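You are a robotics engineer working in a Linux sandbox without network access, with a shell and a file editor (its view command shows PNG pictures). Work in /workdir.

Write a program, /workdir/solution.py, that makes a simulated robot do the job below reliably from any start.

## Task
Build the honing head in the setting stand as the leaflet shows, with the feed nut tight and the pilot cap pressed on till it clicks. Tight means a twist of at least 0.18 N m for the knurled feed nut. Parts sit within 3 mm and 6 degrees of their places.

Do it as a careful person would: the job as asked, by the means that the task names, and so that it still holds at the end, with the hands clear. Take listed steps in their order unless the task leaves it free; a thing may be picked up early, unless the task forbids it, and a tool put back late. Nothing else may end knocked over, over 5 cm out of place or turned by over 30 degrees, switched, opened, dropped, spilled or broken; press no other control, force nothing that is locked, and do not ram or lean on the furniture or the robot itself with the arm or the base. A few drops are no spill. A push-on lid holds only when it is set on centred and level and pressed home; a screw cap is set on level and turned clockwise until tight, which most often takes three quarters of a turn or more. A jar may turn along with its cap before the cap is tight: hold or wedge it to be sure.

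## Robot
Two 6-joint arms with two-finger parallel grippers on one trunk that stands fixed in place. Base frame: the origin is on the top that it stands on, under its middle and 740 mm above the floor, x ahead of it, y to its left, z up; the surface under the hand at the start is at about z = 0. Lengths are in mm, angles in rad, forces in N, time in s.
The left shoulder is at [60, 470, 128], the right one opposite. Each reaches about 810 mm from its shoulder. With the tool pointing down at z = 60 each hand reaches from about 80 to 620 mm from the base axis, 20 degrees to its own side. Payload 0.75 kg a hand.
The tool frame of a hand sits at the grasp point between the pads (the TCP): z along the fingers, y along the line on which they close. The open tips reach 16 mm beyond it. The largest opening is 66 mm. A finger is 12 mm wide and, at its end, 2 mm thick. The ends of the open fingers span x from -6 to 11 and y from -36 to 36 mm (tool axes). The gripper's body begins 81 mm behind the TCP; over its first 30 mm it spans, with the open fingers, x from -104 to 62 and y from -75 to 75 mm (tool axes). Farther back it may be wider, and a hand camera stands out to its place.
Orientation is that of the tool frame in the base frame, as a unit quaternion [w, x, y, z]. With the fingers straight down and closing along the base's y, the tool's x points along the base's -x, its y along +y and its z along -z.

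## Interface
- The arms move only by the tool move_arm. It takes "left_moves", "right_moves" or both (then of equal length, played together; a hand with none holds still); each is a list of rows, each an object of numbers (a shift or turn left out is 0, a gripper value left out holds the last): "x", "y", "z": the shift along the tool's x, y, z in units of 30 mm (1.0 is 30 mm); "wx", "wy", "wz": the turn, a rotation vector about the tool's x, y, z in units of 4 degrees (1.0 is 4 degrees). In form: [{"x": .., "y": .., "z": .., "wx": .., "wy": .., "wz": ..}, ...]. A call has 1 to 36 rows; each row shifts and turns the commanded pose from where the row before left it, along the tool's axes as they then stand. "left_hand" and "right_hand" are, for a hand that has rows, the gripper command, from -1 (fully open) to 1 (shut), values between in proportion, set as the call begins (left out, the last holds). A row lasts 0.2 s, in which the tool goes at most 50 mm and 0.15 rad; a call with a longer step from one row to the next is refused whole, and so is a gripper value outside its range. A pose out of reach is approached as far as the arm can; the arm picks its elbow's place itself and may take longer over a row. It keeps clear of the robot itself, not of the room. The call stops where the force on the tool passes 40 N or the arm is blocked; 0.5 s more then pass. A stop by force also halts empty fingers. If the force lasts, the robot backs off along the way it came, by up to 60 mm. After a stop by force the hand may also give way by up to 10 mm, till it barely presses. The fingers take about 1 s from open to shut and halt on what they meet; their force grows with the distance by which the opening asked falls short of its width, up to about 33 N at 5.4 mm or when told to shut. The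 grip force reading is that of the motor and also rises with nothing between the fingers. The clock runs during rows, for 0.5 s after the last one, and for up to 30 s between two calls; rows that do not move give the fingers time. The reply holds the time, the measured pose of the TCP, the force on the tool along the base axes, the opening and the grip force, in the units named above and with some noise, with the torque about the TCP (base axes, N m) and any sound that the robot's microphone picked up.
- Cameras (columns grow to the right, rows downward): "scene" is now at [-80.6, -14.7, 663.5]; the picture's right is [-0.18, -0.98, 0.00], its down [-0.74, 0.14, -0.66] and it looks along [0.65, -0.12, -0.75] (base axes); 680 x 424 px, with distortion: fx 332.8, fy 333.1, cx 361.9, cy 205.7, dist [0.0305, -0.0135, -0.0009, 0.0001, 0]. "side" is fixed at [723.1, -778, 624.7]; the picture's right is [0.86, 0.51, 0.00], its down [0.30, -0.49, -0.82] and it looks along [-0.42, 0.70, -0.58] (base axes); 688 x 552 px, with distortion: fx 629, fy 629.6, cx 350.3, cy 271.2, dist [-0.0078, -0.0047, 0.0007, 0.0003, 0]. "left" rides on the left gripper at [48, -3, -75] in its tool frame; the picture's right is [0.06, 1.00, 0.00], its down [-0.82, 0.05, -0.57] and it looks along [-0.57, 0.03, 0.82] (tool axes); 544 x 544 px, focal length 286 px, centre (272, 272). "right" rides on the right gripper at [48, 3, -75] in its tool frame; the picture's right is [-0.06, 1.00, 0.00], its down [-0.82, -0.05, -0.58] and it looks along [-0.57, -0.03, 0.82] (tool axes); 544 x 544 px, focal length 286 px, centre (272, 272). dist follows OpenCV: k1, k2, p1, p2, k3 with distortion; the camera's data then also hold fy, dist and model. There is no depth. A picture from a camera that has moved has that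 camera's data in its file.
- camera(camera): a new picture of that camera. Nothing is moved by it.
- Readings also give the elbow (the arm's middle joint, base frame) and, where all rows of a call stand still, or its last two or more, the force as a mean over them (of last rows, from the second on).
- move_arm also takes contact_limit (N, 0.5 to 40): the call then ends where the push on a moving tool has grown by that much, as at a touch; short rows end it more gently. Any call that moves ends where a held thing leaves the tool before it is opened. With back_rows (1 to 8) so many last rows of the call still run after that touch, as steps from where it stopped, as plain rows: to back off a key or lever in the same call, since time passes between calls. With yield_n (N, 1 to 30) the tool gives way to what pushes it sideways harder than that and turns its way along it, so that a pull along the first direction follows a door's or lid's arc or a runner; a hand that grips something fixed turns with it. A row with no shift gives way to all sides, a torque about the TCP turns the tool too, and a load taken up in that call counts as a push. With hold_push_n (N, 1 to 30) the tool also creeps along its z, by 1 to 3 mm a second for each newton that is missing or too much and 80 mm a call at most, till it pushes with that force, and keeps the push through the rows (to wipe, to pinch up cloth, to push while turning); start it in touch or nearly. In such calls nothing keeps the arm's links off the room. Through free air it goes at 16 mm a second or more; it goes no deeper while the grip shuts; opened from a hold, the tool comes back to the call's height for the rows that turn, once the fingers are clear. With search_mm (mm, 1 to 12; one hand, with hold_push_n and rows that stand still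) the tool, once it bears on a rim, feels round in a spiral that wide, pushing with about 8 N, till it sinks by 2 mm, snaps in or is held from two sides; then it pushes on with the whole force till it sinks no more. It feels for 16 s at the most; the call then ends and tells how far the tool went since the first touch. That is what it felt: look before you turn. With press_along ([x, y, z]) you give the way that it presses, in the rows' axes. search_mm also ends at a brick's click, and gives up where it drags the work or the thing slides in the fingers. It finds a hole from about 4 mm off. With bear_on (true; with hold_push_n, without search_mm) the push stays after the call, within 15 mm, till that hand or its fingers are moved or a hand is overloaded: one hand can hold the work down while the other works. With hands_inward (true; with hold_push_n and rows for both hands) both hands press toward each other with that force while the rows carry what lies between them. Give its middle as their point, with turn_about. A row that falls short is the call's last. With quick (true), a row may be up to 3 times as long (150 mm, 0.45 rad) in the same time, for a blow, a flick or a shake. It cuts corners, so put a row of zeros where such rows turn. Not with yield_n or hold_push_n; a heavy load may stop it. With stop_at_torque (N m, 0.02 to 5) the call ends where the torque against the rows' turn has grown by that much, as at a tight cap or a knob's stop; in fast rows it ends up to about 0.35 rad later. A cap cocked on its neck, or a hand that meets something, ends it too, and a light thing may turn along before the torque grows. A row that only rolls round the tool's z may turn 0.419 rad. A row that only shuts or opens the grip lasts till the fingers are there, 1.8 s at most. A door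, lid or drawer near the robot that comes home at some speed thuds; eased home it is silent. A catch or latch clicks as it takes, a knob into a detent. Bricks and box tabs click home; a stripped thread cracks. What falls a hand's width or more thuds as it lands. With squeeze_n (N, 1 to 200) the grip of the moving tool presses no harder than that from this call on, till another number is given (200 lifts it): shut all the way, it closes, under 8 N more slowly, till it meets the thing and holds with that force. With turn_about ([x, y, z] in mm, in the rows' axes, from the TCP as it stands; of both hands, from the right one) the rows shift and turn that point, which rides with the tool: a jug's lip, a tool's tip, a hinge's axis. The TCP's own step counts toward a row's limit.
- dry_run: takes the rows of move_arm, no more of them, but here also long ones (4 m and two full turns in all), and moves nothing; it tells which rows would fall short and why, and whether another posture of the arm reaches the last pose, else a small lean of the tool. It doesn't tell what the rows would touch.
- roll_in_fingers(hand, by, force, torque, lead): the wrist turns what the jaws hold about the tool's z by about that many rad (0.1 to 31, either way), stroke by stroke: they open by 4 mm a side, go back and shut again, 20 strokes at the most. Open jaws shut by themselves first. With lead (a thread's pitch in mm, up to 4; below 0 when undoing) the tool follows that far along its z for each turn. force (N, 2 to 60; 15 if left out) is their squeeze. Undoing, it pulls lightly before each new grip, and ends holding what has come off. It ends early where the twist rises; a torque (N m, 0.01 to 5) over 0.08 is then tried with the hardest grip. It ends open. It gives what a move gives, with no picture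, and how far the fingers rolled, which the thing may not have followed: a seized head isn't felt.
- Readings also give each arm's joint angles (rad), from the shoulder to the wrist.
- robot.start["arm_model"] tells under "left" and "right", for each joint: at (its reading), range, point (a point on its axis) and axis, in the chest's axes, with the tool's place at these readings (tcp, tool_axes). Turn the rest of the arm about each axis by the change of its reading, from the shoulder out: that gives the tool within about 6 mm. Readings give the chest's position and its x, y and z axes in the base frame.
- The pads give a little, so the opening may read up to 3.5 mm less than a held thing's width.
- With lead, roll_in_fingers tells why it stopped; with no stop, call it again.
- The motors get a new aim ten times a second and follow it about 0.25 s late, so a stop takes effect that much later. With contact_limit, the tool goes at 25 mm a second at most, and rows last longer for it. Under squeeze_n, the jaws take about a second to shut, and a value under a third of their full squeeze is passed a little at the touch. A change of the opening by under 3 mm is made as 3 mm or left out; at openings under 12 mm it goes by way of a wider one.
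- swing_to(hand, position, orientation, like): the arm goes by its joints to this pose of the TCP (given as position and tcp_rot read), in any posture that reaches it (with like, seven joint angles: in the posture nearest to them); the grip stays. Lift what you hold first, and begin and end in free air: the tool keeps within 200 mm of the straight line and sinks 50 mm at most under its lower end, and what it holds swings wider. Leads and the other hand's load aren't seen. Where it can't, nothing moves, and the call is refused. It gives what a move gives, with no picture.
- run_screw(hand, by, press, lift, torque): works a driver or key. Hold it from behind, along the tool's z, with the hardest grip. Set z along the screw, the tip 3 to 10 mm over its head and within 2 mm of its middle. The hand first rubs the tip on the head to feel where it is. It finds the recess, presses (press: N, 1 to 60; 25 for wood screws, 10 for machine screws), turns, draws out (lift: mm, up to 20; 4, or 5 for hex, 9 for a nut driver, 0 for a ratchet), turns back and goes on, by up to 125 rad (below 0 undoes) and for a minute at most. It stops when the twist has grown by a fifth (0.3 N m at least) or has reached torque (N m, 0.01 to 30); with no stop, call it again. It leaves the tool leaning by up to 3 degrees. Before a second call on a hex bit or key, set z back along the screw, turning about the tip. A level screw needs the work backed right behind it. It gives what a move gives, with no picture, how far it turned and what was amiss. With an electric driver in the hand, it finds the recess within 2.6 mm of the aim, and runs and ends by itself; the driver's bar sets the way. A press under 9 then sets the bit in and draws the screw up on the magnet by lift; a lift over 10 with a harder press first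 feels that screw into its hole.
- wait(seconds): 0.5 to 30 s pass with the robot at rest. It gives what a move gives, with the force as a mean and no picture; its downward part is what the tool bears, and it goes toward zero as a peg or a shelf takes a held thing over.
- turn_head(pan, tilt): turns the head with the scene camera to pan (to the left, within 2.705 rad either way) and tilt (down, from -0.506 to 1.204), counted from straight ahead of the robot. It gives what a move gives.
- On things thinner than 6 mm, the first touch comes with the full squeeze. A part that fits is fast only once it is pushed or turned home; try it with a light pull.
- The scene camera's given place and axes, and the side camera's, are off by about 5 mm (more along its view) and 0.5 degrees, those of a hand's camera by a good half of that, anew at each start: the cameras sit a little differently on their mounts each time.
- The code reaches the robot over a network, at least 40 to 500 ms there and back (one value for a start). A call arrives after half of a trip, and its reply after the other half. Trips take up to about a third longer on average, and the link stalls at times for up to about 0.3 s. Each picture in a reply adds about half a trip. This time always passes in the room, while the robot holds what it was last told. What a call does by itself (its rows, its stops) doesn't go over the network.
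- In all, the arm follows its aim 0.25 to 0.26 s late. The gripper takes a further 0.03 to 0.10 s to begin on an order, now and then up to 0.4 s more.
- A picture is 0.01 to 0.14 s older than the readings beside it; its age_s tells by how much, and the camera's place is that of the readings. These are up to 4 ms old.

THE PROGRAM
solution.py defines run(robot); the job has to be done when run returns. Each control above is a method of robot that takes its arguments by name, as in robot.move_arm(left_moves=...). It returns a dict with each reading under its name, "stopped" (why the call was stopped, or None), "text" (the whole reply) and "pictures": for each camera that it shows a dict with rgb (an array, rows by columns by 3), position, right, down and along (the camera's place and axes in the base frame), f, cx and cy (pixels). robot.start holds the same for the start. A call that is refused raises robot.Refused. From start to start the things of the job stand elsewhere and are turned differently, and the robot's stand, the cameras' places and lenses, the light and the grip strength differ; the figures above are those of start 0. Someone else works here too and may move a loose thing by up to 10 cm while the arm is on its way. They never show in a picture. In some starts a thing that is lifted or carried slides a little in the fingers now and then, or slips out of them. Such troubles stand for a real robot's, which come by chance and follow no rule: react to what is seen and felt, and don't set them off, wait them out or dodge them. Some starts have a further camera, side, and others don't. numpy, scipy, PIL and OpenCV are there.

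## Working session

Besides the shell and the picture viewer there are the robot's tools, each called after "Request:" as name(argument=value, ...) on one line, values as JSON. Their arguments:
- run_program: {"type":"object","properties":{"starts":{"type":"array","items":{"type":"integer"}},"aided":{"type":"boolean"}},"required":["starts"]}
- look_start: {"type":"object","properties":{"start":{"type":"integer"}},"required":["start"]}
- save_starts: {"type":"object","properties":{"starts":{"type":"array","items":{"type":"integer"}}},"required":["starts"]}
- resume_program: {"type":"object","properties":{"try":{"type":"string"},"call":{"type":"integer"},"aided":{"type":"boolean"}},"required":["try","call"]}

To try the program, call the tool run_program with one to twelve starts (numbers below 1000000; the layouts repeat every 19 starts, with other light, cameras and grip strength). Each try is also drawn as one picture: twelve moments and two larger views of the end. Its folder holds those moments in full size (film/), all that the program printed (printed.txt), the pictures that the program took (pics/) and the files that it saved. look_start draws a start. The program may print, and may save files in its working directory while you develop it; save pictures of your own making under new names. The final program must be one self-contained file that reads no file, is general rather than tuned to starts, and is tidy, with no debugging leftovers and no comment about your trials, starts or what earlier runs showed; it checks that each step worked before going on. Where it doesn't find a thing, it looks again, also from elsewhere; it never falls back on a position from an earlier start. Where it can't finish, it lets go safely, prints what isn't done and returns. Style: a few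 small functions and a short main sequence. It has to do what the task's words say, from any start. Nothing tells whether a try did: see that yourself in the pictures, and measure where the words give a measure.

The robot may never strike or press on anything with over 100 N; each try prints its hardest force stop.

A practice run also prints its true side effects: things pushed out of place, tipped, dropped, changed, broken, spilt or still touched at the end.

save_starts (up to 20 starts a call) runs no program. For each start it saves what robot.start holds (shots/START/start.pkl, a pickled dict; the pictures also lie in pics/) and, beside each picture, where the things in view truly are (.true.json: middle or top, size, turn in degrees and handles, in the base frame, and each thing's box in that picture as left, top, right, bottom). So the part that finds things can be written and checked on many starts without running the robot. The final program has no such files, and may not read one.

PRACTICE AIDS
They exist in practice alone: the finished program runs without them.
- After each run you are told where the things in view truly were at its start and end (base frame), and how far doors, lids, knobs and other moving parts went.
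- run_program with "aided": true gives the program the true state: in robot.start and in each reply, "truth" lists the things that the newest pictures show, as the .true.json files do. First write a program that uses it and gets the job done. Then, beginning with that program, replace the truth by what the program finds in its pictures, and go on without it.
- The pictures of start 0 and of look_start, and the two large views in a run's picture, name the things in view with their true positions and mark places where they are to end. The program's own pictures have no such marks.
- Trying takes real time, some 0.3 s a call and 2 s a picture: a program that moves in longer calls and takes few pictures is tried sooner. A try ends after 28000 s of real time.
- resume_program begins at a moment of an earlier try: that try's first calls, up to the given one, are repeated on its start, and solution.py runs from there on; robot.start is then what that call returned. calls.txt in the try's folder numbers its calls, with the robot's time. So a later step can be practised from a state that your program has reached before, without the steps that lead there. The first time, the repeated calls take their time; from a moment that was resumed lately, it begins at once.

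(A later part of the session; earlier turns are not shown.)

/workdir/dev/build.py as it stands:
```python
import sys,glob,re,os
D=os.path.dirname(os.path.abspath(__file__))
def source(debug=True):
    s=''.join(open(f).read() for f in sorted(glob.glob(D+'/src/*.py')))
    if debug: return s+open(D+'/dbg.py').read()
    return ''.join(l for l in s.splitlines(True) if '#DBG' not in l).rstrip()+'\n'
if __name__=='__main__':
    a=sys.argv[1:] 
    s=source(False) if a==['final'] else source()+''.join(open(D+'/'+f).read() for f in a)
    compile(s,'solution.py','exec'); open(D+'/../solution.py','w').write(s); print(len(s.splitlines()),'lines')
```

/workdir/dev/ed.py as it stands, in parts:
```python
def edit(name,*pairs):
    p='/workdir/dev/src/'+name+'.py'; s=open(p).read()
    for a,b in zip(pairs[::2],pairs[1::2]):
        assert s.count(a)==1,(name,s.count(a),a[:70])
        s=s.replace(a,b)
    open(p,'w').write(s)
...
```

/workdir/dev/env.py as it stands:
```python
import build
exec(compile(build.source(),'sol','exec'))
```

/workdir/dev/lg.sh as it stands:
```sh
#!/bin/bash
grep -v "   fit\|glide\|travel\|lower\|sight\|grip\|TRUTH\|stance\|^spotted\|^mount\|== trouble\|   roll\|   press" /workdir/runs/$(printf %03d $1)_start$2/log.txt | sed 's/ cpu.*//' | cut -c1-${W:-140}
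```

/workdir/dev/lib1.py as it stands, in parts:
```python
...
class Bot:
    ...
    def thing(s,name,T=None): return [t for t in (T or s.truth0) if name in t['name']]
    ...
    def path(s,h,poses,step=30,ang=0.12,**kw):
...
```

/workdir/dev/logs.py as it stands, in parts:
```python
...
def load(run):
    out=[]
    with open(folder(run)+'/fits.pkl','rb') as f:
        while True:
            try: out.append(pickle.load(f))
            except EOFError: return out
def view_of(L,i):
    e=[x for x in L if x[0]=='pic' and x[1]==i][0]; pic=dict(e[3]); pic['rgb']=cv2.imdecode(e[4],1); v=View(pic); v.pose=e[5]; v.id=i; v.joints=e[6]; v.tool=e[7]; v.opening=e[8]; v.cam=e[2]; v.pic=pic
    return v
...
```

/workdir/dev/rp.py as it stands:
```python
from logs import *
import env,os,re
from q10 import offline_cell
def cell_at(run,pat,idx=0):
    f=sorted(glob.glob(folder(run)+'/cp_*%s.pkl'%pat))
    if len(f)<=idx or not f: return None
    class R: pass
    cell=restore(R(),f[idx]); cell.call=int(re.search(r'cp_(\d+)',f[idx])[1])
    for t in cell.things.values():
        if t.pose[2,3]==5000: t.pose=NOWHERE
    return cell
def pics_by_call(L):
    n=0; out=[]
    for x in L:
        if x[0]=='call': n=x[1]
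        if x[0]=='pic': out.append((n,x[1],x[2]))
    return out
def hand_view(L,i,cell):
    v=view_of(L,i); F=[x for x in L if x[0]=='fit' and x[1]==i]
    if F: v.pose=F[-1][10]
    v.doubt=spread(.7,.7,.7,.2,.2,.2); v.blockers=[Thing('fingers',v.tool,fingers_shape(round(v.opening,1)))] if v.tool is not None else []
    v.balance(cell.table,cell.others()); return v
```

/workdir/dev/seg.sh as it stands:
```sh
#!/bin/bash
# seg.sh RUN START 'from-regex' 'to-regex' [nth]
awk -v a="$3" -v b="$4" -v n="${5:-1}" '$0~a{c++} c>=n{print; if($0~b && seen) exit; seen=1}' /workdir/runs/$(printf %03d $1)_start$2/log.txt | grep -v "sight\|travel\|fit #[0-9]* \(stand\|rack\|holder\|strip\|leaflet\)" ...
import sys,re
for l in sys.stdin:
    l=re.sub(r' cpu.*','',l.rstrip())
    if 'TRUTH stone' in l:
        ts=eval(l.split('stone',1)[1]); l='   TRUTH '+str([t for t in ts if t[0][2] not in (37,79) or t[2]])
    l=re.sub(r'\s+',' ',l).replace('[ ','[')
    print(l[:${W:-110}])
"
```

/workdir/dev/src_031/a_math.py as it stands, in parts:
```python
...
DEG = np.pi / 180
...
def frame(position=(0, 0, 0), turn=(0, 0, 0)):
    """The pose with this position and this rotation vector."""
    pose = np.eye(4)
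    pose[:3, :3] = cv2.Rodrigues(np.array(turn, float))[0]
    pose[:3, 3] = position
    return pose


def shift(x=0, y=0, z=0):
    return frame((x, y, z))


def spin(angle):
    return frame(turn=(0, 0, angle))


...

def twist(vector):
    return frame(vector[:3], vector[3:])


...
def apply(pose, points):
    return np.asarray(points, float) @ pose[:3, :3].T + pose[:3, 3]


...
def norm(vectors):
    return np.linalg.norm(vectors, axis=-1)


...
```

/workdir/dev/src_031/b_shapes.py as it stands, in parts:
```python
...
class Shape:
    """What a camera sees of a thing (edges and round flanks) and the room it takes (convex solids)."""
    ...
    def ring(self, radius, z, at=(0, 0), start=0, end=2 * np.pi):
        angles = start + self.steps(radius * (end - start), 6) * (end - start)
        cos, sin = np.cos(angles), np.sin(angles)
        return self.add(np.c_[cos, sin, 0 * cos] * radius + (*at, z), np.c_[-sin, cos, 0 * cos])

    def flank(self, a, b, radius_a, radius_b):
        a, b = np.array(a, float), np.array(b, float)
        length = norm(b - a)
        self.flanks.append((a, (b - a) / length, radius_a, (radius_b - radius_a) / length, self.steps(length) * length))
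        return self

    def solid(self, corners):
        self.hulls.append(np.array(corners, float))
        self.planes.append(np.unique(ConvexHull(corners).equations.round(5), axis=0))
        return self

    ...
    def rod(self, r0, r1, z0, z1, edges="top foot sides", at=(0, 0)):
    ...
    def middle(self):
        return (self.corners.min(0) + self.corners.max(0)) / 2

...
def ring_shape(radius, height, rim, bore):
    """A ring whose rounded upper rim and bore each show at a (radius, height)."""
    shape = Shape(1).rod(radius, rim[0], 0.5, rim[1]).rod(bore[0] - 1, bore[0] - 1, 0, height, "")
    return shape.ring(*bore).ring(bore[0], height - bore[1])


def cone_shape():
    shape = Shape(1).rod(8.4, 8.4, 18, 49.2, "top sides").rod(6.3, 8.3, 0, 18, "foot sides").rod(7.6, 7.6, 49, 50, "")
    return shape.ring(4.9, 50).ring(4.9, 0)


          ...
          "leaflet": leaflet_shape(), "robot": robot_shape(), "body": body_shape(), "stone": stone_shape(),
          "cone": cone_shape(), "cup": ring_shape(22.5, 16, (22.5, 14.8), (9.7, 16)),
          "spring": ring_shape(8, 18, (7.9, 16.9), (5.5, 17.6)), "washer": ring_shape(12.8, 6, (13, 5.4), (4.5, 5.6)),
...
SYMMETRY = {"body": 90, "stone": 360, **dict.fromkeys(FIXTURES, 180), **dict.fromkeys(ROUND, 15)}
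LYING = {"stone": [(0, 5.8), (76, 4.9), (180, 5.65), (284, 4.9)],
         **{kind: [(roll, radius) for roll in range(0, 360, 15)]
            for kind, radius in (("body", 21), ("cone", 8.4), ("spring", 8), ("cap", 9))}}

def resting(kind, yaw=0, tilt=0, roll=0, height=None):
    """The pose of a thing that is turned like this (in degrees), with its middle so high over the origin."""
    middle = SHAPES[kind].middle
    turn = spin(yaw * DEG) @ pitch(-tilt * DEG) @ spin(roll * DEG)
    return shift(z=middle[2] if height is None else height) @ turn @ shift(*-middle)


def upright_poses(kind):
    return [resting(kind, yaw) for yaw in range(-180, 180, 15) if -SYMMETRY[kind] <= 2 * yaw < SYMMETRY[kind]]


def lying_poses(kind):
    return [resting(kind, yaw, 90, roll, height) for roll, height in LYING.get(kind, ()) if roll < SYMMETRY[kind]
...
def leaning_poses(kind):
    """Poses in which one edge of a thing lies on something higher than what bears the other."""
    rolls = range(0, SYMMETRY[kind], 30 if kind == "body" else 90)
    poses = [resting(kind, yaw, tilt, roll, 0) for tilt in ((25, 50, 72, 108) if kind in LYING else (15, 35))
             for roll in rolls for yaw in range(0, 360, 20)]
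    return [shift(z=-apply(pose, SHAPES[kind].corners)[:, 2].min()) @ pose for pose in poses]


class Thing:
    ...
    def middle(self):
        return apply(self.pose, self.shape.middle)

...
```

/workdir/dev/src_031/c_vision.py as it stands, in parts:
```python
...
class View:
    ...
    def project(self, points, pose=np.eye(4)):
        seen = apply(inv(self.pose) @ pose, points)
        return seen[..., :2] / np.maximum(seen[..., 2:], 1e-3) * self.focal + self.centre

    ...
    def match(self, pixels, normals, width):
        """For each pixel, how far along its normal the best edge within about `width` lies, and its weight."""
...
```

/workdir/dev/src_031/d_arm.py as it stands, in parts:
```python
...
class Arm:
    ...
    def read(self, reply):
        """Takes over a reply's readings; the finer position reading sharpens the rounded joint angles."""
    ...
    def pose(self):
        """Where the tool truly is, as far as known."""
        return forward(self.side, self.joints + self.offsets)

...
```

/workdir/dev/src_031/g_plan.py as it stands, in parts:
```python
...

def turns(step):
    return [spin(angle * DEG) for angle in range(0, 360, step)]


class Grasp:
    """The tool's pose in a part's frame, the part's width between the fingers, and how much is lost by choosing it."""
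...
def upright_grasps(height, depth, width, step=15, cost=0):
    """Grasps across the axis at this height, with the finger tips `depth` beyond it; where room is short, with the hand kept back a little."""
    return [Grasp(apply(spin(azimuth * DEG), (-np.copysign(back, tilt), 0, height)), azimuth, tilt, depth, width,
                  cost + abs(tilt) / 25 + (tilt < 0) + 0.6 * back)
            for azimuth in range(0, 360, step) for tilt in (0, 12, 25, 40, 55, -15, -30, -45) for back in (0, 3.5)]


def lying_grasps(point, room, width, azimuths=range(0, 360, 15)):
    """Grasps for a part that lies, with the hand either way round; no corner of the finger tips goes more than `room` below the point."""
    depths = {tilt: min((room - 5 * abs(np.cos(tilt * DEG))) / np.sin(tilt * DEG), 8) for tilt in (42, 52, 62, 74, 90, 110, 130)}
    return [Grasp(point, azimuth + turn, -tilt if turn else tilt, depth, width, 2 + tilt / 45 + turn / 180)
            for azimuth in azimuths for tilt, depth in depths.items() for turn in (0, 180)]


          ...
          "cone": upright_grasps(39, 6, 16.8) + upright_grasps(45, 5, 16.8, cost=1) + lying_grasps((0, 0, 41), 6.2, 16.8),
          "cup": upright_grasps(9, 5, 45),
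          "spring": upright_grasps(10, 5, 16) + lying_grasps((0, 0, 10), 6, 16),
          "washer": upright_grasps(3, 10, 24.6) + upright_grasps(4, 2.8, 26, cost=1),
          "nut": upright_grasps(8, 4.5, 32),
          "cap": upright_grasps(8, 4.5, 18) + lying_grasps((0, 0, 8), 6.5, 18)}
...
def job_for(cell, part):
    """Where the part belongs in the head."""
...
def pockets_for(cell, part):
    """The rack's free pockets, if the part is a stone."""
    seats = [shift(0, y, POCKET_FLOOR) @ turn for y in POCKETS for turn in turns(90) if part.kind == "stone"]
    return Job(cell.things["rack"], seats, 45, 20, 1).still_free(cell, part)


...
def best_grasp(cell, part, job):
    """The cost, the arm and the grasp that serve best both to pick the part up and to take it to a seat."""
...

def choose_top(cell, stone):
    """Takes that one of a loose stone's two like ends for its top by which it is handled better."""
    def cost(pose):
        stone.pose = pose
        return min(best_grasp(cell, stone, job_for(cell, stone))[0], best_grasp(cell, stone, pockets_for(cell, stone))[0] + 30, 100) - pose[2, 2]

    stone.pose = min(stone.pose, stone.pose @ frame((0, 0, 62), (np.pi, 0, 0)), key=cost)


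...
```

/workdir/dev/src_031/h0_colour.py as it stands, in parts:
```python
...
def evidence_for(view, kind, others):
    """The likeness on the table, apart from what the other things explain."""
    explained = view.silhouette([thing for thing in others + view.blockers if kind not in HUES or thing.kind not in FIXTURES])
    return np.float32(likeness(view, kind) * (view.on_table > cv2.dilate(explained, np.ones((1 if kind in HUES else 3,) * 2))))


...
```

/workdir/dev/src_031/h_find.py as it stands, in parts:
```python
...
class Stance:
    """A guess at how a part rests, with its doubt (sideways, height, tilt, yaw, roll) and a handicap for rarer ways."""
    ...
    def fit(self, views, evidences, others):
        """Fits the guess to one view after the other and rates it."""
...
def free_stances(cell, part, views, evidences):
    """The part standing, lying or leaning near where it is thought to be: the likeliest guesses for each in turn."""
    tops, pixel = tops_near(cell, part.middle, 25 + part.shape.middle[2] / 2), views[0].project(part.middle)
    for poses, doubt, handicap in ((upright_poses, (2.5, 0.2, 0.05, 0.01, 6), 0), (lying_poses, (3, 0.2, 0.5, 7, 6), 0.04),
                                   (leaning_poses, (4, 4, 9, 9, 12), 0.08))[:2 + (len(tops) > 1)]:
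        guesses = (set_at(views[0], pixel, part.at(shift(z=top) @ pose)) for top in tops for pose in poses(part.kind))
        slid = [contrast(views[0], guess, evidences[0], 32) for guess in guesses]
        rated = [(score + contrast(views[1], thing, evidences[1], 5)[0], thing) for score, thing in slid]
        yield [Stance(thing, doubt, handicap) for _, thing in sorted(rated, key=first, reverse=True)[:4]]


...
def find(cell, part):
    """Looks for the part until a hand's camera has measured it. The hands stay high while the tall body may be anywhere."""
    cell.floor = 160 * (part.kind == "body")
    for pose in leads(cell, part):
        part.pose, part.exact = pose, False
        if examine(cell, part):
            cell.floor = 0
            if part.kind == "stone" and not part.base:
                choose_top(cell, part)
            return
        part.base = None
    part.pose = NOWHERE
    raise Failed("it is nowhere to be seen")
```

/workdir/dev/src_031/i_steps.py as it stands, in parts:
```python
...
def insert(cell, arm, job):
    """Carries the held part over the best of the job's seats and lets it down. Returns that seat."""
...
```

View /workdir/pics/m1.png

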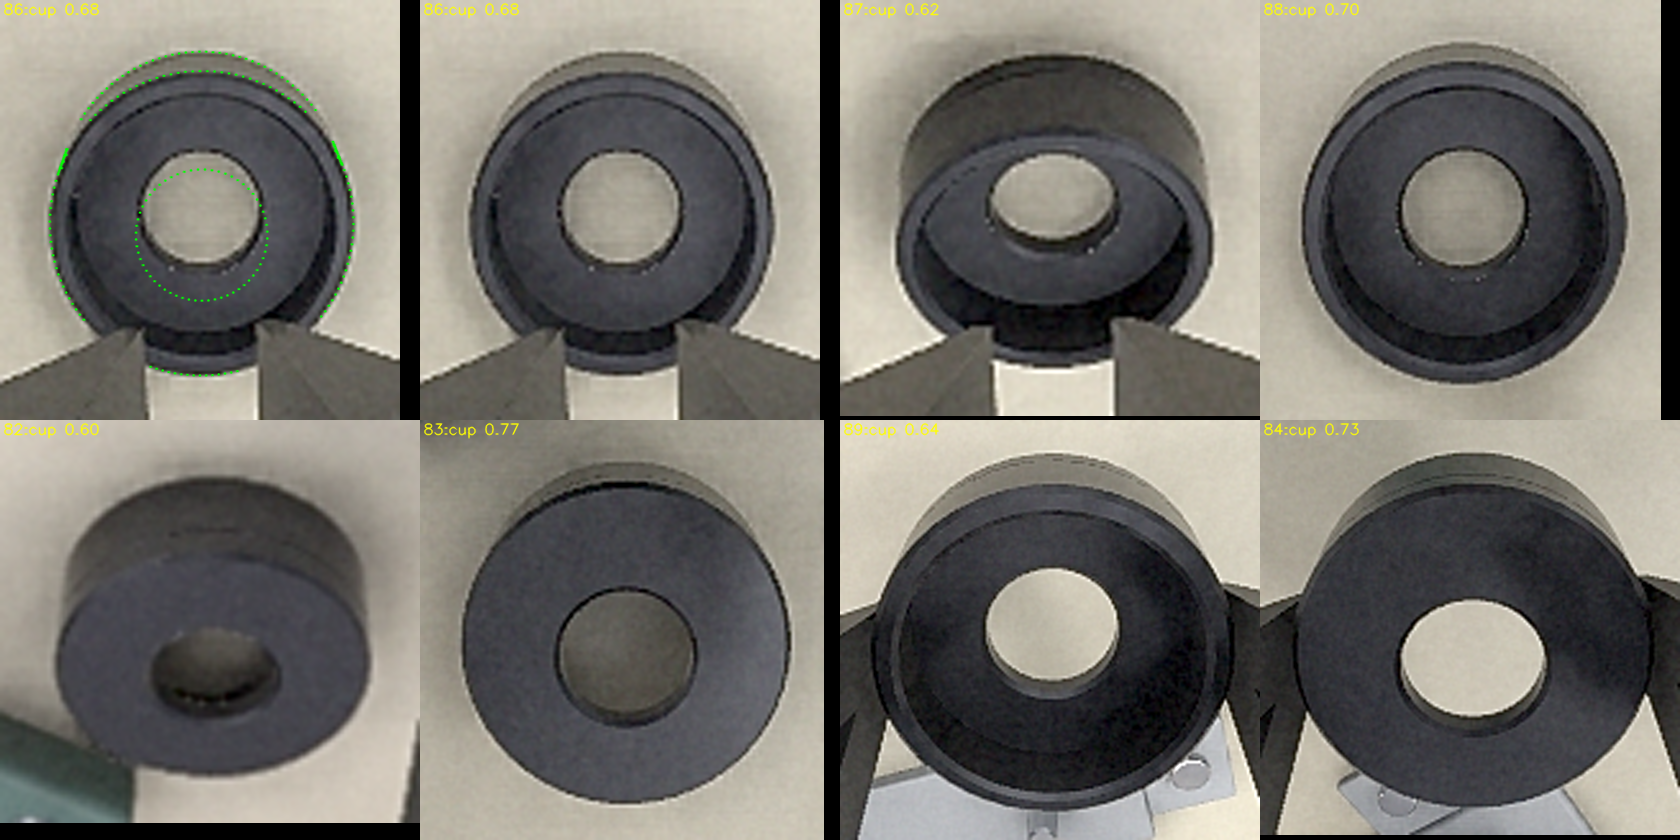

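```bash
cd /workdir/dev; W=200 ./lg.sh 31 147 | head -50;  W=150 ./seg.sh 31 147 'body picked' 'TROUBLE' 1 | head -90
```

```text
== finding the things | call 25 t 43.00
measured body 0.76 [468.79 127.73  20.84] [ 1.   -0.03 -0.  ] None
grasp body left 7.27 [-0.   -0.12 -0.99] 42 to stand
   confirm 0.64 0.45
== body picked | call 44 t 83.10
== BLOCKED | call 55 t 102.80
   SLIPPED [ 3.64 -1.23 -0.62 -1.53 -3.4  -0.01] 0.59 0.66
== BLOCKED | call 70 t 119.50
== BLOCKED | call 85 t 135.30
== BLOCKED | call 100 t 151.10
== BLOCKED | call 115 t 167.10
== BLOCKED | call 131 t 185.00
   SLIPPED [ 4.15 -1.92  0.27 -1.68 -3.58  0.45] 0.59 0.68
== BLOCKED | call 147 t 202.70
== TROUBLE it does not go in | call 149 t 205.10
measured body 0.77 [447.24 248.7   20.97] [-1. -0.  0.] None
grasp body left 4.74 [ 0.47  0.   -0.88] 42 to stand
   confirm 0.55 0.59
== body picked | call 182 t 265.40
measured body 0.94 [229.06 -50.33  94.  ] [0. 0. 1.] stand
== setting in the body | call 200 t 290.90
measured stone 0.77 [194.26 164.14  36.96] [-0.    0.01  1.  ] rack
grasp stone left 1.67 [ 0.62  0.01 -0.79] 11.80 to body
   confirm 0.82 0.58
== stone picked | call 214 t 318.00
measured stone 0.78 [228.58 -32.37  79.5 ] [0.01 0.   1.  ] stand
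== setting in the stone | call 231 t 342.00
measured stone 0.92 [191.84 264.46  36.74] [ 0. -0.  1.] rack
grasp stone left 2.03 [-0.71 -0.01 -0.71] 11.80 to body
   confirm 0.81 0.40
== stone picked | call 250 t 377.40
   SLIPPED [ 2.98  0.15  0.03  0.1  -3.31 -0.03] 0.73 0.84
   SLIPPED [ 0.91  0.03 -0.81  0.02 -0.57  0.02] 0.89 0.89
measured stone 0.79 [229.17 -67.3   79.46] [-0. -0.  1.] stand
== setting in the stone | call 270 t 408.50
measured stone 0.77 [195.36 114.5   36.93] [ 0.   -0.01  1.  ] rack
grasp stone left 2.57 [ 0.61  0.01 -0.79] 11.80 to body
   confirm 0.80 0.62
== stone picked | call 284 t 432.70
   SLIPPED [-0.81  0.15 -2.58  0.17  2.05 -0.01] 0.67 0.77
measured stone 0.79 [211.29 -49.77  79.46] [0.01 0.01 1.  ] stand
== setting in the stone | call 302 t 455.90
measured stone 0.86 [193.06 214.8   36.81] [-0.    0.01  1.  ] rack
grasp stone left 2.76 [-0.61 -0.02 -0.79] 11.80 to body
   confirm 0.81 0.40
== stone picked | call 316 t 482.60
   SLIPPED [-0.07 -0.09  0.61 -0.06 -1.37  0.03] 0.88 0.87
measured stone 0.68 [246.21 -48.68  79.35] [-0.  0.  1.] stand
== setting in the stone | call 335 t 512.40
measured spring 0.77 [ 222.79 -305.47    8.99] [-0.  0.  1.] None
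== body picked | call 44 t 83.10
 TRUTH body [([459.0, 126.0, 63.0], -93.0, 91)]
 fit #17 body 0.67 391 [-0.57 0.38 -0.5 ] [-0.11 0.34 0.3 ]
 fit #17 body 0.70 390 [-0.93 0.56 -1.2 ] [0.08 0.67 0.31]
 fit #17 body 0.65 391 [0.15 0.02 4.17] [-0.46 -0.34 0.22]
 fit #17 body 0.56 399 [0. 0.08 0.65] [-0.45 -0.24 0.29]
 fit #17 body 0.58 353 [-0.53 0.34 3.17] [-0.15 0.22 0.28]
 fit #17 body 0.54 403 [-1.19 0.77 -5.71] [0.33 1.13 0.21]
 fit #17 body 0.39 431 [0.31 -0.02 -5.17] [-0.64 -0.61 0.29]
 glide [-1.18 1.95 -5.53] [-1.3, 2.1, -2.2]
 fit #18 body 0.68 389 [-0.87 0.52 -1.2 ] [0.05 0.66 0.25]
 fit #18 body 0.69 390 [-0.9 0.53 -1.2 ] [0.05 0.67 0.26]
 fit #18 body 0.63 391 [0.16 -0.01 4.17] [-0.49 -0.35 0.2 ]
 fit #18 body 0.57 355 [-1.9 1.1 -5.66] [0.7 1.79 0.23]
 fit #18 body 0.56 352 [-0.45 0.28 2.89] [-0.19 0.16 0.26]
 fit #18 body 0.54 401 [-0.98 0.64 -5.81] [0.19 0.91 0.21]
 fit #18 body 0.42 426 [-0.7 0.51 -7.93] [0.03 0.65 0.22]
 glide [-0.48 0.54 -2.37] [-0.2, 0.1, -2.0]
 glide [-0.11 0.07 -2.05] [-0.3, 1.2, -2.1]
 TRUTH body [([225.0, -50.0, 128.0], -179.0, 1)]
 glide [-0.23 -0.48 0.42] [-0.1, 0.8, -1.6]
 lower 29.00 29.42 [-0.23 -0.48] [-0.1, 0.8, -1.6]
 glide [-0.8 -0.08 -1.16] [-2.1, 3.9, -1.9]
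 lower 25.00 23.84 [-0.8 -0.08] [-2.1, 3.9, -1.9]
 glide [-0.56 -0.11 0.21] [-3.6, 6.3, -2.2]
 lower 21.00 21.21 [-0.56 -0.11] [-3.6, 6.3, -2.2]
 lower 12.00 18.78 [-2.66 -1.99] [-3.9, 7.9, 4.1]
 lower 3.00 18.53 [-3.41 -4.12] [-4.4, 8.8, 8.7]
== BLOCKED | call 55 t 102.80
 TRUTH body [([221.0, -53.0, 116.0], 180.0, 1)]
 fit #20 body 0.59 388 [1.77 -0.27 -0.84] [-0.56 -1.57 0.13]
 fit #20 body 0.66 386 [2.43 -0.61 -1.05] [-0.93 -2.27 0.14]
 fit #20 body 0.66 383 [3.64 -1.23 4.38] [-1.53 -3.4 -0.01]
 fit #20 body 0.66 386 [2.41 -0.6 -6.05] [-0.92 -2.25 0.13]
 fit #20 body 0.53 366 [3.67 -1.22 1.92] [-1.38 -3.12 0.03]
 fit #20 body 0.43 401 [0.31 0.4 -4.8 ] [0.07 -0.38 0.33]
 fit #20 body 0.41 436 [2.61 -0.76 -5.72] [-1.41 -3.15 0.03]
 SLIPPED [3.64 -1.23 -0.62 -1.53 -3.4 -0.01] 0.59 0.66
 glide [-2.08 -1.39 0.3 ] [0.6, -1.1, -2.2]
 fit #21 body 0.65 383 [-0.03 0.02 0.03] [0.02 0.08 -0.08]
 fit #21 body 0.67 386 [-1.16 0.65 -0.35] [0.62 1.13 0.04]
 fit #21 body 0.59 383 [-0.95 0.53 3.06] [0.51 0.95 -0.01]
 fit #21 body 0.65 384 [-0.58 0.33 -5.16] [0.32 0.6 -0.02]
 fit #21 body 0.56 371 [-0.91 0.5 3.97] [0.45 0.87 -0.05]
 fit #21 body 0.54 396 [0. 0.03 -5.57] [0.01 -0.03 0.06]
 fit #21 body 0.38 436 [-0.34 0.23 -4.62] [0.31 0.49 0.07]
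 glide [-1.85 -0.85 -0.59] [-1.3, 2.8, -1.7]
 glide [-0.78 -1.45 -2.13] [-1.9, 1.1, -4.7]
 glide [-0.95 -1.36 -2.32] [-1.0, 0.4, -5.1]
 glide [-0.25 -0.99 -3.08] [0.3, -1.9, -5.2]
 glide [-0.16 -0.97 -3.17] [0.6, -2.6, -5.5]
 glide [-0.64 -0.54 -3.88] [-1.6, 1.5, -3.6]
 TRUTH body [([223.0, -52.0, 126.0], -179.0, 1)]
 glide [-1.43 -0.56 1.47] [-2.9, 3.3, -2.4]
 lower 29.00 30.47 [-1.43 -0.56] [-2.9, 3.3, -2.4]
 glide [-1.09 -0.66 1.55] [-4.0, 5.1, -2.1]
 lower 25.00 26.55 [-1.09 -0.66] [-4.0, 5.1, -2.1]
 glide [-0.75 -0.34 0.77] [-4.5, 4.4, -1.5]
 lower 21.00 21.77 [-0.75 -0.34] [-4.5, 4.4, -1.5]
 lower 12.00 21.20 [0.33 -2.69] [-3.7, 6.6, 4.6]
== BLOCKED | call 70 t 119.50
 TRUTH body [([224.0, -52.0, 118.0], -179.0, 1)]
 fit #23 body 0.66 383 [0.14 -0.08 0.03] [-0.06 -0.08 -0.03]
 fit #23 body 0.66 383 [0.14 -0.08 0.03] [-0.07 -0.09 -0.03]
 fit #23 body 0.57 385 [-1.07 0.57 1.67] [0.57 1.05 0.07]
 fit #23 body 0.56 389 [-0.7 0.38 -1.53] [0.41 0.75 0.06]
 fit #23 body 0.59 334 [-0.72 0.38 2.31] [0.34 0.64 0.03]
 fit #23 body 0.51 400 [-1.4 0.8 -4.66] [0.92 1.6 0.06]
 fit #23 body 0.39 434 [0.07 0. -5.04] [0.05 0.01 0.1 ]
 glide [3.48 1.54 0.03] [-3.7, 5.6, -2.3]
 fit #24 body 0.65 383 [0.15 -0.09 0.03] [-0.08 -0.09 -0.04]
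 fit #24 body 0.67 386 [-0.98 0.53 -0.36] [0.53 0.97 0.08]
 fit #24 body 0.65 383 [0.22 -0.12 4.99] [-0.11 -0.15 -0.05]
 fit #24 body 0.66 386 [-1. 0.54 -5.35] [0.53 0.98 0.08]
 fit #24 body 0.42 370 [1.22 -0.52 3.19] [-0.57 -1.33 0.08]
 fit #24 body 0.54 401 [-0.86 0.5 -4.97] [0.58 0.97 0.1 ]
 fit #24 body 0.37 428 [0.59 -0.25 -3.3 ] [-0.26 -0.71 0.21]
 glide [4.43 0.59 2.33] [-2.4, 3.2, -2.1]
 glide [2.36 1.6 0.43] [-4.0, 3.0, -1.6]
 glide [2.3 1.58 0.45] [-2.4, 2.6, -2.4]
 glide [2.04 1.68 0.76] [-1.5, 0.8, -2.2]
 glide [1.54 1.76 -0.15] [-2.4, 3.4, -2.4]
 glide [0.88 1.65 0.41] [-3.3, 3.4, -2.0]
 TRUTH body [([227.0, -48.0, 131.0], -180.0, 2)]
 glide [0.71 1.93 1.26] [-1.7, 3.9, -2.3]
 lower 29.00 30.26 [0.71 1.93] [-1.7, 3.9, -2.3]
 glide [0.56 2. -1.91] [-3.2, 5.3, -1.4]
 lower 25.00 23.09 [0.56 2. ] [-3.2, 5.3, -1.4]
 glide [1.86 1.02 0.86] [-2.4, 2.8, -2.5]
 lower 21.00 21.86 [1.86 1.02] [-2.4, 2.8, -2.5]Exception ignored on flushing sys.stdout:
BrokenPipeError: [Errno 32] Broken pipe
```

```bash
cd /workdir/dev; awk '/body picked/{c++} c==1' ../runs/031_start147/log.txt | grep "sight\|stand\|travel\|BLOCKED" | head -30; for r in 025 027; do grep -l "TRUTH body.*, 9[01])" ../runs/${r}_start*/log.txt; done; python3 logs.py 31_147 544 17 18 19 20
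```

```text
   travel left 31 [ 0.93  0.6   1.72  1.8   1.3  -2.37]
== BLOCKED | call 55 t 102.80 cpu 16.70 MB 196
== BLOCKED | call 70 t 119.50 cpu 19.28 MB 196
== BLOCKED | call 85 t 135.30 cpu 21.77 MB 196
== BLOCKED | call 100 t 151.10 cpu 24.23 MB 196
== BLOCKED | call 115 t 167.10 cpu 26.59 MB 196
== BLOCKED | call 131 t 185.00 cpu 29.21 MB 196
== BLOCKED | call 147 t 202.70 cpu 31.79 MB 196
   travel left 21 [ 0.51  0.51  1.39  0.01  1.37 -2.7 ]
   sight rack 3.85
   sight rack 0.37
   travel left 27 [ 0.15 -0.45  1.7   0.    1.75  0.15]
   fit #40 stand 0.71 487 [-12.34  -3.27   2.19] [-0.05  0.43 -0.65]
   travel left 9 [ 0.55  0.28  1.25 -0.05  1.61 -0.03]
   sight holder 0.87
   travel left 11 [ 1.    0.1   1.49 -0.48  1.52  1.48]
grasp body left 4.74 [ 0.47  0.   -0.88] 42 to stand
   travel left 31 [ 0.7   0.18  2.   -0.56  0.63 -2.13]
   sight holder 0.89
../runs/025_start128/log.txt
```

View /workdir/pics/m1.png

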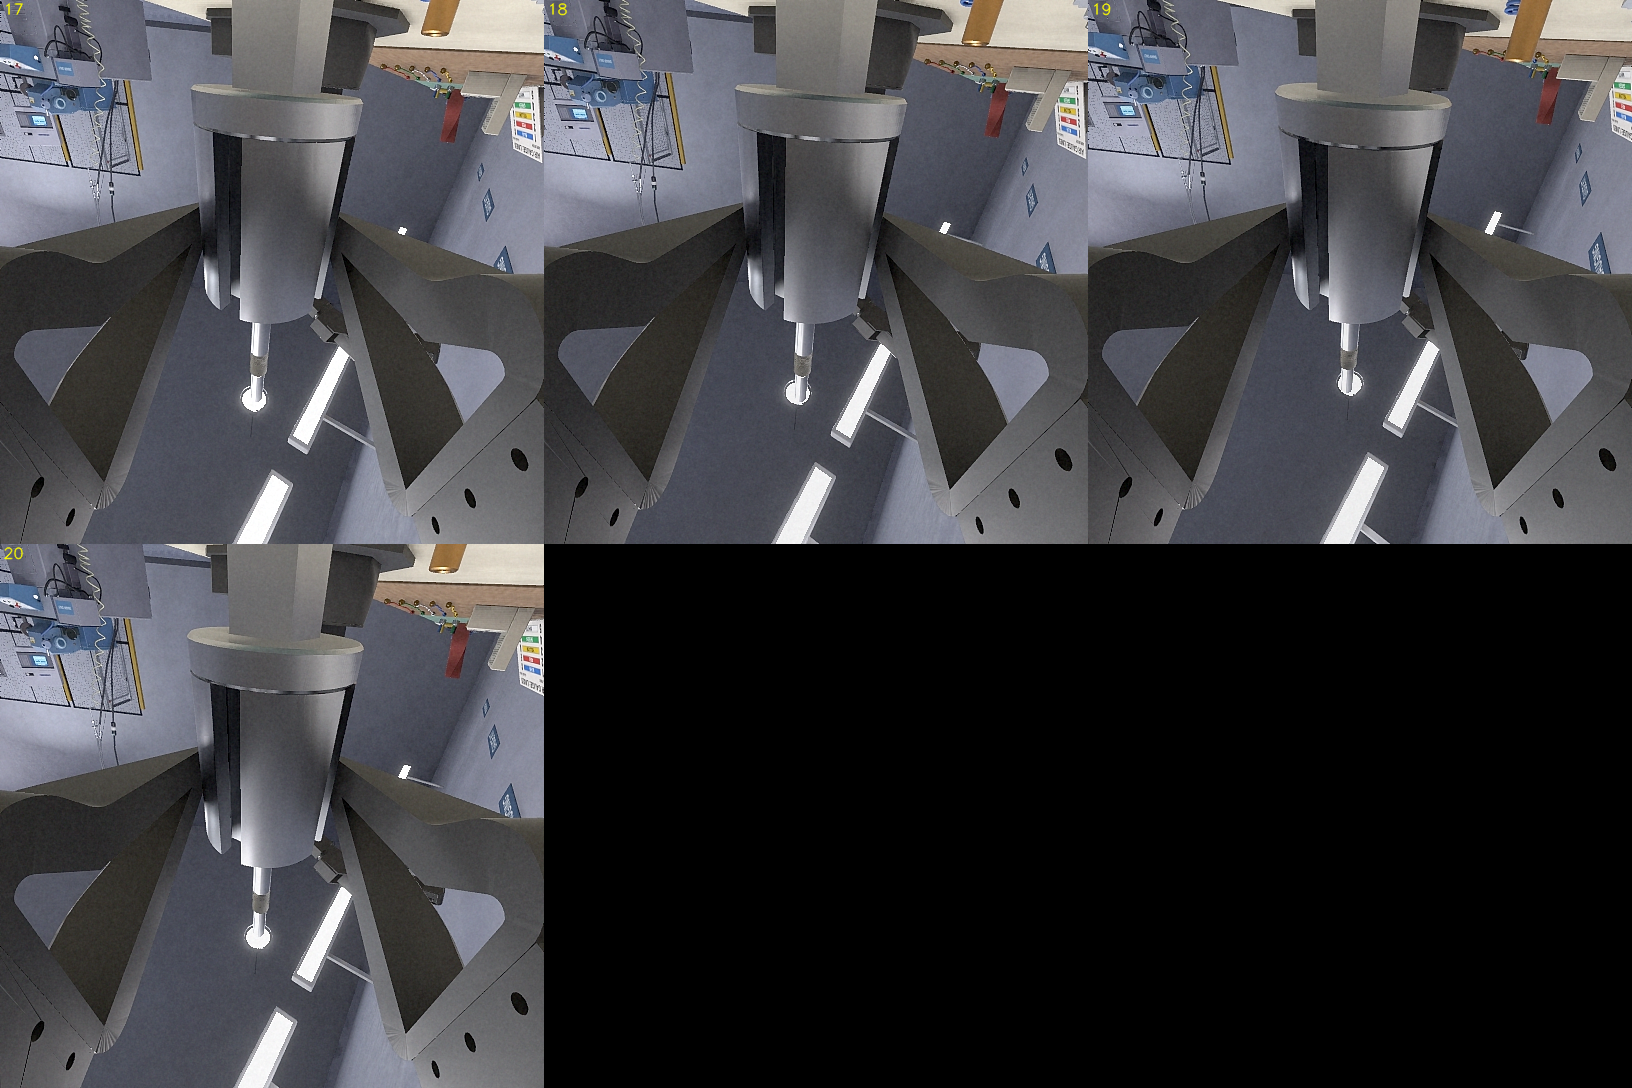

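```bash
cd /workdir/dev; export OMP_NUM_THREADS=1; cat > y1.py <<'E'
from logs import *
L=load('31_117'); rs=np.arange(7,24,0.1); zs=np.arange(0,17,0.25); tot=np.zeros((len(zs),len(rs)))
for i in (86,87,88,89,90):
    v=view_of(L,i); f=[x for x in L if x[0]=='fit' and x[1]==i and x[2][0]=='cup'][-1]; v.pose=f[10]; pose=f[6]
    a=np.arange(0,360,4)*DEG; c,s=np.cos(a),np.sin(a)
    for iz,z in enumerate(zs):
        for ir,r in enumerate(rs):
            p=np.c_[c*r,s*r,0*c+z]; u=v.project(p,pose); t=v.project(p+0.1*np.c_[-s,c,0*c],pose)-u; n=t[:,::-1]*(1,-1)/norm(t)[:,None]
            g=cv2.remap(v.dx,u[None].astype(np.float32),None,cv2.INTER_LINEAR)[0]*n[:,:1]+cv2.remap(v.dy,u[None].astype(np.float32),None,cv2.INTER_LINEAR)[0]*n[:,1:]
            g=np.sqrt((g**2).mean(1)); tot[iz,ir]+=(g/(g+5)).mean()/5
pk=np.argwhere((tot==cv2.dilate(tot,np.ones((5,5))))&(tot>0.3))
for iz,ir in sorted(pk,key=lambda k:-tot[k[0],k[1]])[:14]: print('r %.1f z %.2f  %.2f'%(rs[ir],zs[iz],tot[iz,ir]))
cv2.imwrite('/workdir/pics/m1.png',cv2.resize((tot[::-1]/tot.max()*255).astype(np.uint8),None,fx=5,fy=12,interpolation=cv2.INTER_NEAREST))
E
python3 y1.py
```

```text
r 8.7 z 2.00  0.86
r 22.6 z 14.75  0.80
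r 9.0 z 3.75  0.78
r 21.8 z 16.00  0.66
r 19.7 z 14.00  0.60
r 20.0 z 15.75  0.55
r 22.7 z 1.25  0.55
r 23.1 z 5.50  0.53
r 23.3 z 9.25  0.52
r 22.9 z 10.00  0.49
r 7.2 z 7.75  0.48
r 21.0 z 12.00  0.48
r 19.9 z 3.25  0.44
r 20.5 z 2.25  0.42
```

View /workdir/pics/m1.png

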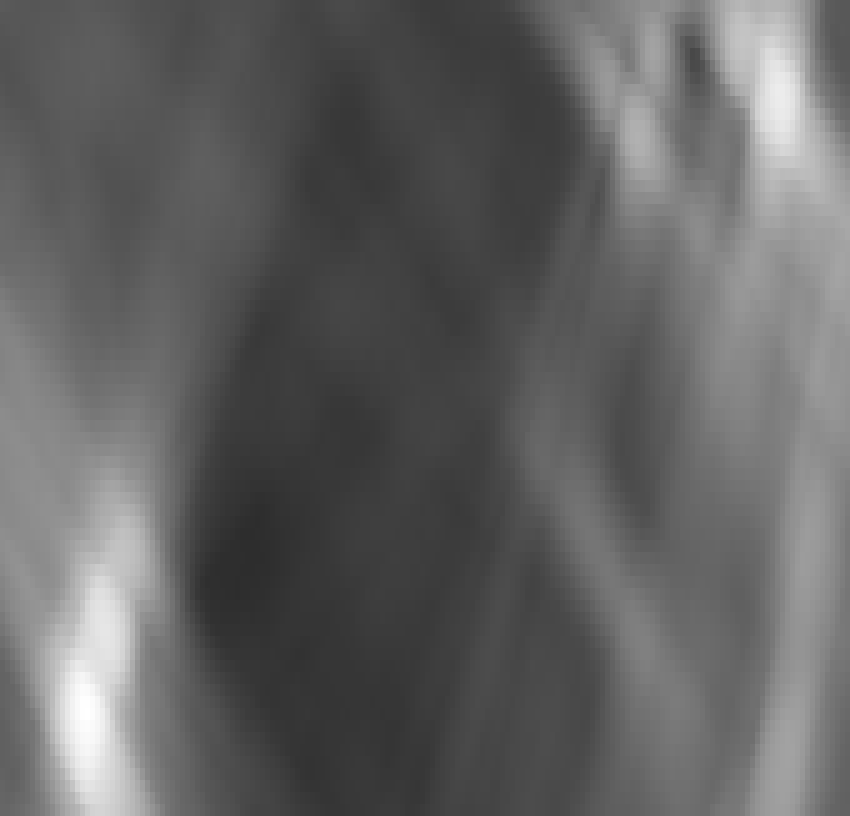

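```bash
cd /workdir/dev; cat ed.py; cat x7.py; cat q10.py | head -40; ls *.pkl; head -30 u11.py
```

```text
def edit(name,*pairs):
    p='/workdir/dev/src/'+name+'.py'; s=open(p).read()
    for a,b in zip(pairs[::2],pairs[1::2]):
        assert s.count(a)==1,(name,s.count(a),a[:70])
        s=s.replace(a,b)
    open(p,'w').write(s)
def between(name,start,end,new):
    p='/workdir/dev/src/'+name+'.py'; s=open(p).read(); i=s.index(start); j=s.index(end,i) if end else len(s)
    open(p,'w').write(s[:i]+new+s[j:])

def run(robot):
    import glob
    robot = Spy(robot); cell = restore(robot, glob.glob('/workdir/runs/027_start118/cp_214*')[0])
    for t in cell.things.values():
        if t.pose[2, 3] == 5000: t.pose = NOWHERE
    for name, step in STEPS[6:10]:
        if not persist(cell, name, step): break
from env import *
import json
def offline_cell(n):
    st=pickle.load(open(f'/workdir/shots/{n}/start.pkl','rb'))
    class R: start=st
    Arm.hindrance=lambda *a: 0
    cell=Cell(R); return cell
exec(open('truthcell.py').read())
def all_truth(n):
    import glob
    out=[]
    for f in glob.glob(f'/workdir/shots/{n}/pics/*.true.json'):
        for t in json.load(open(f))['things']:
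            if not any(o['name']==t['name'] and o['centre']==t['centre'] for o in out): out.append(t)
    return out
if __name__=='__main__':
  for n in (0,6,1,11,17,3,2,16):
    cell=offline_cell(n); tr=all_truth(n); T=cell.things
    rack=np.mean([t['centre'] for t in tr if 'stone' in t['name']],0)*[1,1,0]
    T['rack']=Thing('rack',shift(*rack)); T['stand']=Thing('stand',shift(rack[0]+30,rack[1]-240)); T['holder']=Thing('holder',shift(rack[0]+110,100))
    for t in tr:
        if 'leaflet' in t['name']: T['leaflet']=Thing('leaflet',true_pose(t,'leaflet'))
    T['body']=Thing('body',T['stand'].pose@shift(z=16))
    S=[Thing('stone',T['rack'].pose@shift(0,y,6)@spin(np.pi)) for y in POCKETS]
    for i,s in enumerate(S): T['stone %d'%i]=s
    job=Job(T['body'],[spin(a)@shift(17.6,0,32.5) for a in QUARTERS],95,53.5,12)
    t0=time.process_time(); print('layout',n,rack)
    for s in S:
        row=[best_grasp(cell,s,job.only([seat])) for seat in job.seats]
        print('  ',['%4.1f %s w%d %3d'%(c,a.side[0],g.width,np.degrees(np.arccos(-g.tool[2,2]))) if a else '      -      ' for c,a,g in row])
    print('  cpu',time.process_time()-t0)
cols.pkl
exams.pkl
h_body.pkl
h_cap.pkl
h_cone.pkl
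h_cup.pkl
h_nut.pkl
h_spring.pkl
h_stone.pkl
h_washer.pkl
held.pkl
keepout.pkl
kin_7_0.pkl
kin_7_12.pkl
scenes.pkl
from rp import *
got=[]; env.say_stances=lambda part,st: got.extend(st); ims=[]
yaw=lambda s:np.arctan2(s.thing.pose[1,0],s.thing.pose[0,0])/DEG
for s,k in ((124,0),(124,1),(114,2),(128,1)):
    r='24_%d'%s; L=load(r); P=pics_by_call(L); cell=cell_at(r,'body')
    ids=[i for n,i,c in P if n>=cell.call and c!='scene'][:2]; views=[hand_view(L,i,cell) for i in ids]
    p=[t for t in cell.others() if t.kind=='stone'][k]; job=pockets_for(cell,p); got.clear()
    st=[x for x in seat_stances(p,job,job.seats) if norm((x.thing.middle-p.middle)[:2])<30]
    measure(cell,p,views,st,False,0.55); g=sorted(got,key=lambda s:-s.score); o=[x for x in g if abs((yaw(x)-yaw(g[0])+180)%360-180)>30][0]
    for x in (g[0],o):
        for j,v in enumerate(views): ims.append(overlay(v,[x.thing],cell.others(p),200,label='%d y%d %.2f n%d'%(s,yaw(x),x.detail[j],len(v.visible(x.thing,cell.others(p))[0]))))
sheet(ims,8)
```

```bash
cd /workdir/dev; export OMP_NUM_THREADS=1; cat > /tmp/e.py <<'E'
import sys; sys.path.insert(0,'/workdir/dev')
from ed import *
edit('a_math', '''def twist(vector):''', '''def turns(step):
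    return [spin(angle * DEG) for angle in range(0, 360, step)]


def twist(vector):''')
edit('g_plan', '''def turns(step):
    return [spin(angle * DEG) for angle in range(0, 360, step)]


''', '')
edit('b_shapes', '''def cone_shape():''', '''def cup_shape():
    """A lid on a skirt, open below."""
    shape = Shape(1).rod(22.5, 22.5, 14, 14.8, "top").rod(8.7, 8.7, 14, 16, "").flank((0, 0, 0.8), (0, 0, 14.8), 22.5, 22.5)
    wall = [(19.9, -8.2, 0), (19.9, 8.2, 0)] + [(22.5 * np.cos(a), 22.5 * np.sin(a), 0.8) for a in np.linspace(-22.5, 22.5, 4) * DEG]
    for turn in turns(45):
        shape.solid(apply(turn, wall + [(x, y, 14.8) for x, y, _ in wall]))
    return shape.ring(9.7, 16).ring(8.8, 13.5).ring(22.5, 0.8).ring(19.7, 2)


def cone_shape():''',
'"cup": ring_shape(22.5, 16, (22.5, 14.8), (9.7, 16)),', '"cup": cup_shape(),',
'''(("body", 21), ("cone", 8.4), ("spring", 8), ("cap", 9))}}''', '''(("body", 21), ("cone", 8.4), ("cup", 22.5), ("spring", 8), ("nut", 16), ("cap", 9))}}
LEANS = {"cup": (15, 35, 155), "washer": (15, 35), "nut": (15, 35)}
TWO_ENDED = ("stone", "spring", "nut")''',
'''def upright_poses(kind):
    return [resting(kind, yaw) for yaw in range(-180, 180, 15) if -SYMMETRY[kind] <= 2 * yaw < SYMMETRY[kind]]
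''', '''def upright_poses(kind):
    """Poses in which a thing stands on its foot or, if it can and looks different then, on its head."""
    poses = [resting(kind, yaw) for yaw in range(-180, 180, 15) if -SYMMETRY[kind] <= 2 * yaw < SYMMETRY[kind]]
    return poses + [resting(kind, 0, 180)] * (kind in ("cone", "cup", "cap"))
''',
'''for tilt in ((25, 50, 72, 108) if kind in LYING else (15, 35))''', '''for tilt in LEANS.get(kind, (25, 50, 72, 108))''')
edit('g_plan', '''"cup": upright_grasps(9, 5, 45),''', '''"cup": upright_grasps(9, 5, 45) + lying_grasps((0, 0, 8), 6.5, 45),''',
'''"nut": upright_grasps(8, 4.5, 32),''', '''"nut": upright_grasps(8, 4.5, 32) + lying_grasps((0, 0, 7), 6.5, 32),''',
'''def choose_top(cell, stone):
    """Takes that one of a loose stone's two like ends for its top by which it is handled better."""
    def cost(pose):
        stone.pose = pose
        return min(best_grasp(cell, stone, job_for(cell, stone))[0], best_grasp(cell, stone, pockets_for(cell, stone))[0] + 30, 100) - pose[2, 2]

    stone.pose = min(stone.pose, stone.pose @ frame((0, 0, 62), (np.pi, 0, 0)), key=cost)
''', '''def choose_top(cell, part):
    """Takes that one of a fallen part's two like ends for its top by which it is handled better."""
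    def cost(pose):
        part.pose = pose
        return min(best_grasp(cell, part, job_for(cell, part))[0], best_grasp(cell, part, pockets_for(cell, part))[0] + 30, 100) - pose[2, 2]

    part.pose = min(part.pose, part.pose @ frame((0, 0, 2 * part.shape.middle[2]), (np.pi, 0, 0)), key=cost)
''')
edit('h_find', '''            if part.kind == "stone" and not part.base:''', '''            if part.kind in TWO_ENDED and part.pose[2, 2] < 0.7:''',
'''        yield [Stance(thing, doubt, handicap) for''', '''        yield [Stance(thing, doubt, handicap + 0.04 * (thing.pose[2, 2] < -0.5)) for''')
E
python3 /tmp/e.py; cat env.py; grep -n "say_stances" *.py | head; cat > y2.py <<'E'
# upright versus flipped on recorded examinations
from rp import *
import sys
got=[]; env.say_stances=lambda part,st: got.extend(st)
kind=sys.argv[1]
for d in sorted(glob.glob('/workdir/runs/0%s_start*'%sys.argv[2])):
    r='%d_%s'%(int(os.path.basename(d)[:3]),d.split('start')[1]); L=load(r)
    txt=open(d+'/log.txt').read().split('\n'); cell=cell_at(r,{'cone':'stone','cup':'cone','cap':'nut'}[kind],-1 if kind!='cup' else 0) if glob.glob(d+'/cp_*%s.pkl'%{'cone':'stone','cup':'cone','cap':'nut'}[kind]) else None
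    if cell is None: continue
    ids=[]
    for l in txt:
        m=re.match(r'   fit #(\d+) '+kind,l)
        if m and int(m[1]) not in ids[-2:]: ids.append(int(m[1]))
        m=re.match(r'measured %s (\S+) \[(.*?)\] \[(.*?)\] None'%kind,l)
        if m:
            mid=np.array(m[2].split(),float); up=np.array(m[3].split(),float)
            if up[2]<0.99: continue
            views=[hand_view(L,i,cell) for i in ids[-2:]]; p=cell.things[kind]; p.pose=shift(*mid-p.shape.middle); got.clear()
            others=cell.others(p); ev=[evidence_for(v,kind,others) for v in views]
            st=[s.fit(views,ev,others) for s in next(free_stances(cell,p,views,ev))]
            b=lambda f:max([s.score for s in st if (s.thing.pose[2,2]<0)==f]+[0])
            print(r,m[1],'up %.2f flip %.2f  diff %.2f'%(b(False),b(True),b(False)-b(True)),'<<<' if b(False)-b(True)<0.06 else '',flush=True)
E
(python3 y2.py cup 31 > /tmp/o1 2>&1; python3 y2.py cone 31 >> /tmp/o1 2>&1) & python3 y2.py cap 31 > /tmp/o2 2>&1; wait; cat /tmp/o1; echo; cat /tmp/o2
```

```text
import build
exec(compile(build.source(),'sol','exec'))
dbg.py:65:def say_stances(part, stances):
u10.py:2:got=[]; env.say_stances=lambda part,st: got.extend(st)
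u11.py:2:got=[]; env.say_stances=lambda part,st: got.extend(st); ims=[]
u4.py:37:    env.say_stances=lambda part,st: got.append(max(st,key=lambda s:s.score)) if st else None
31_117 0.83 up 0.82 flip 0.58  diff 0.24 
31_117 0.94 up 0.94 flip 0.70  diff 0.23 
31_117 0.87 up 0.87 flip 0.89  diff -0.03 <<<
31_134 0.78 up 0.78 flip 0.46  diff 0.31 
31_135 0.96 up 0.95 flip 0.65  diff 0.30 
31_136 0.82 up 0.81 flip 0.60  diff 0.22 
31_136 0.90 up 0.90 flip 0.65  diff 0.25 
31_137 0.89 up 0.89 flip 0.60  diff 0.29 
31_138 1.01 up 1.00 flip 0.71  diff 0.30 
31_146 0.92 up 0.92 flip 0.67  diff 0.25 
31_146 0.97 up 0.97 flip 0.69  diff 0.27 
31_147 0.84 up 0.84 flip 0.57  diff 0.27 
31_148 0.85 up 0.84 flip 0.62  diff 0.22 
31_149 0.95 up 0.94 flip 0.70  diff 0.24 
31_149 0.94 up 0.95 flip 0.67  diff 0.27 
31_150 0.96 up 0.96 flip 0.64  diff 0.32 
31_151 0.97 up 0.96 flip 0.68  diff 0.28 
31_117 0.88 up 0.88 flip 0.55  diff 0.33 
31_134 0.77 up 0.78 flip 0.50  diff 0.27 
31_134 0.55 up 0.00 flip 0.00  diff 0.00 <<<
31_135 0.89 up 0.92 flip 0.50  diff 0.43 
31_136 0.84 up 0.85 flip 0.53  diff 0.31 
31_137 0.74 up 0.78 flip 0.54  diff 0.24 
31_137 0.76 up 0.75 flip 0.55  diff 0.20 
31_137 0.80 up 0.79 flip 0.44  diff 0.35 
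31_138 0.85 up 0.85 flip 0.57  diff 0.27 
31_138 0.89 up 0.87 flip 0.53  diff 0.34 
31_146 0.88 up 0.88 flip 0.54  diff 0.34 
31_146 0.89 up 0.89 flip 0.57  diff 0.32 
31_147 0.85 up 0.85 flip 0.59  diff 0.27 
31_148 0.72 up 0.72 flip 0.63  diff 0.09 
31_148 0.74 up 0.66 flip 0.42  diff 0.24 
31_149 0.90 up 0.90 flip 0.61  diff 0.29 
31_150 0.87 up 0.87 flip 0.47  diff 0.40 
31_151 0.89 up 0.87 flip 0.61  diff 0.26 
31_151 0.85 up 0.88 flip 0.52  diff 0.35 

31_134 0.78 up 0.75 flip 0.70  diff 0.05 <<<
31_134 0.75 up 0.75 flip 0.63  diff 0.11 
31_135 0.84 up 0.84 flip 0.72  diff 0.12 
31_136 0.77 up 0.78 flip 0.60  diff 0.18 
31_136 0.74 up 0.74 flip 0.62  diff 0.12 
31_137 0.75 up 0.75 flip 0.61  diff 0.14 
31_137 0.80 up 0.79 flip 0.66  diff 0.12 
31_138 0.82 up 0.87 flip 0.79  diff 0.08 
31_138 0.85 up 0.87 flip 0.76  diff 0.11 
31_146 0.81 up 0.83 flip 0.60  diff 0.23 
31_146 0.80 up 0.81 flip 0.70  diff 0.11 
31_147 0.79 up 0.81 flip 0.68  diff 0.13 
31_147 0.76 up 0.76 flip 0.68  diff 0.08 
31_149 0.85 up 0.82 flip 0.77  diff 0.06 <<<
31_150 0.86 up 0.86 flip 0.85  diff 0.01 <<<
31_150 0.87 up 0.88 flip 0.79  diff 0.09 
31_151 0.91 up 0.92 flip 0.77  diff 0.15 
31_151 0.84 up 0.85 flip 0.77  diff 0.09 
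```

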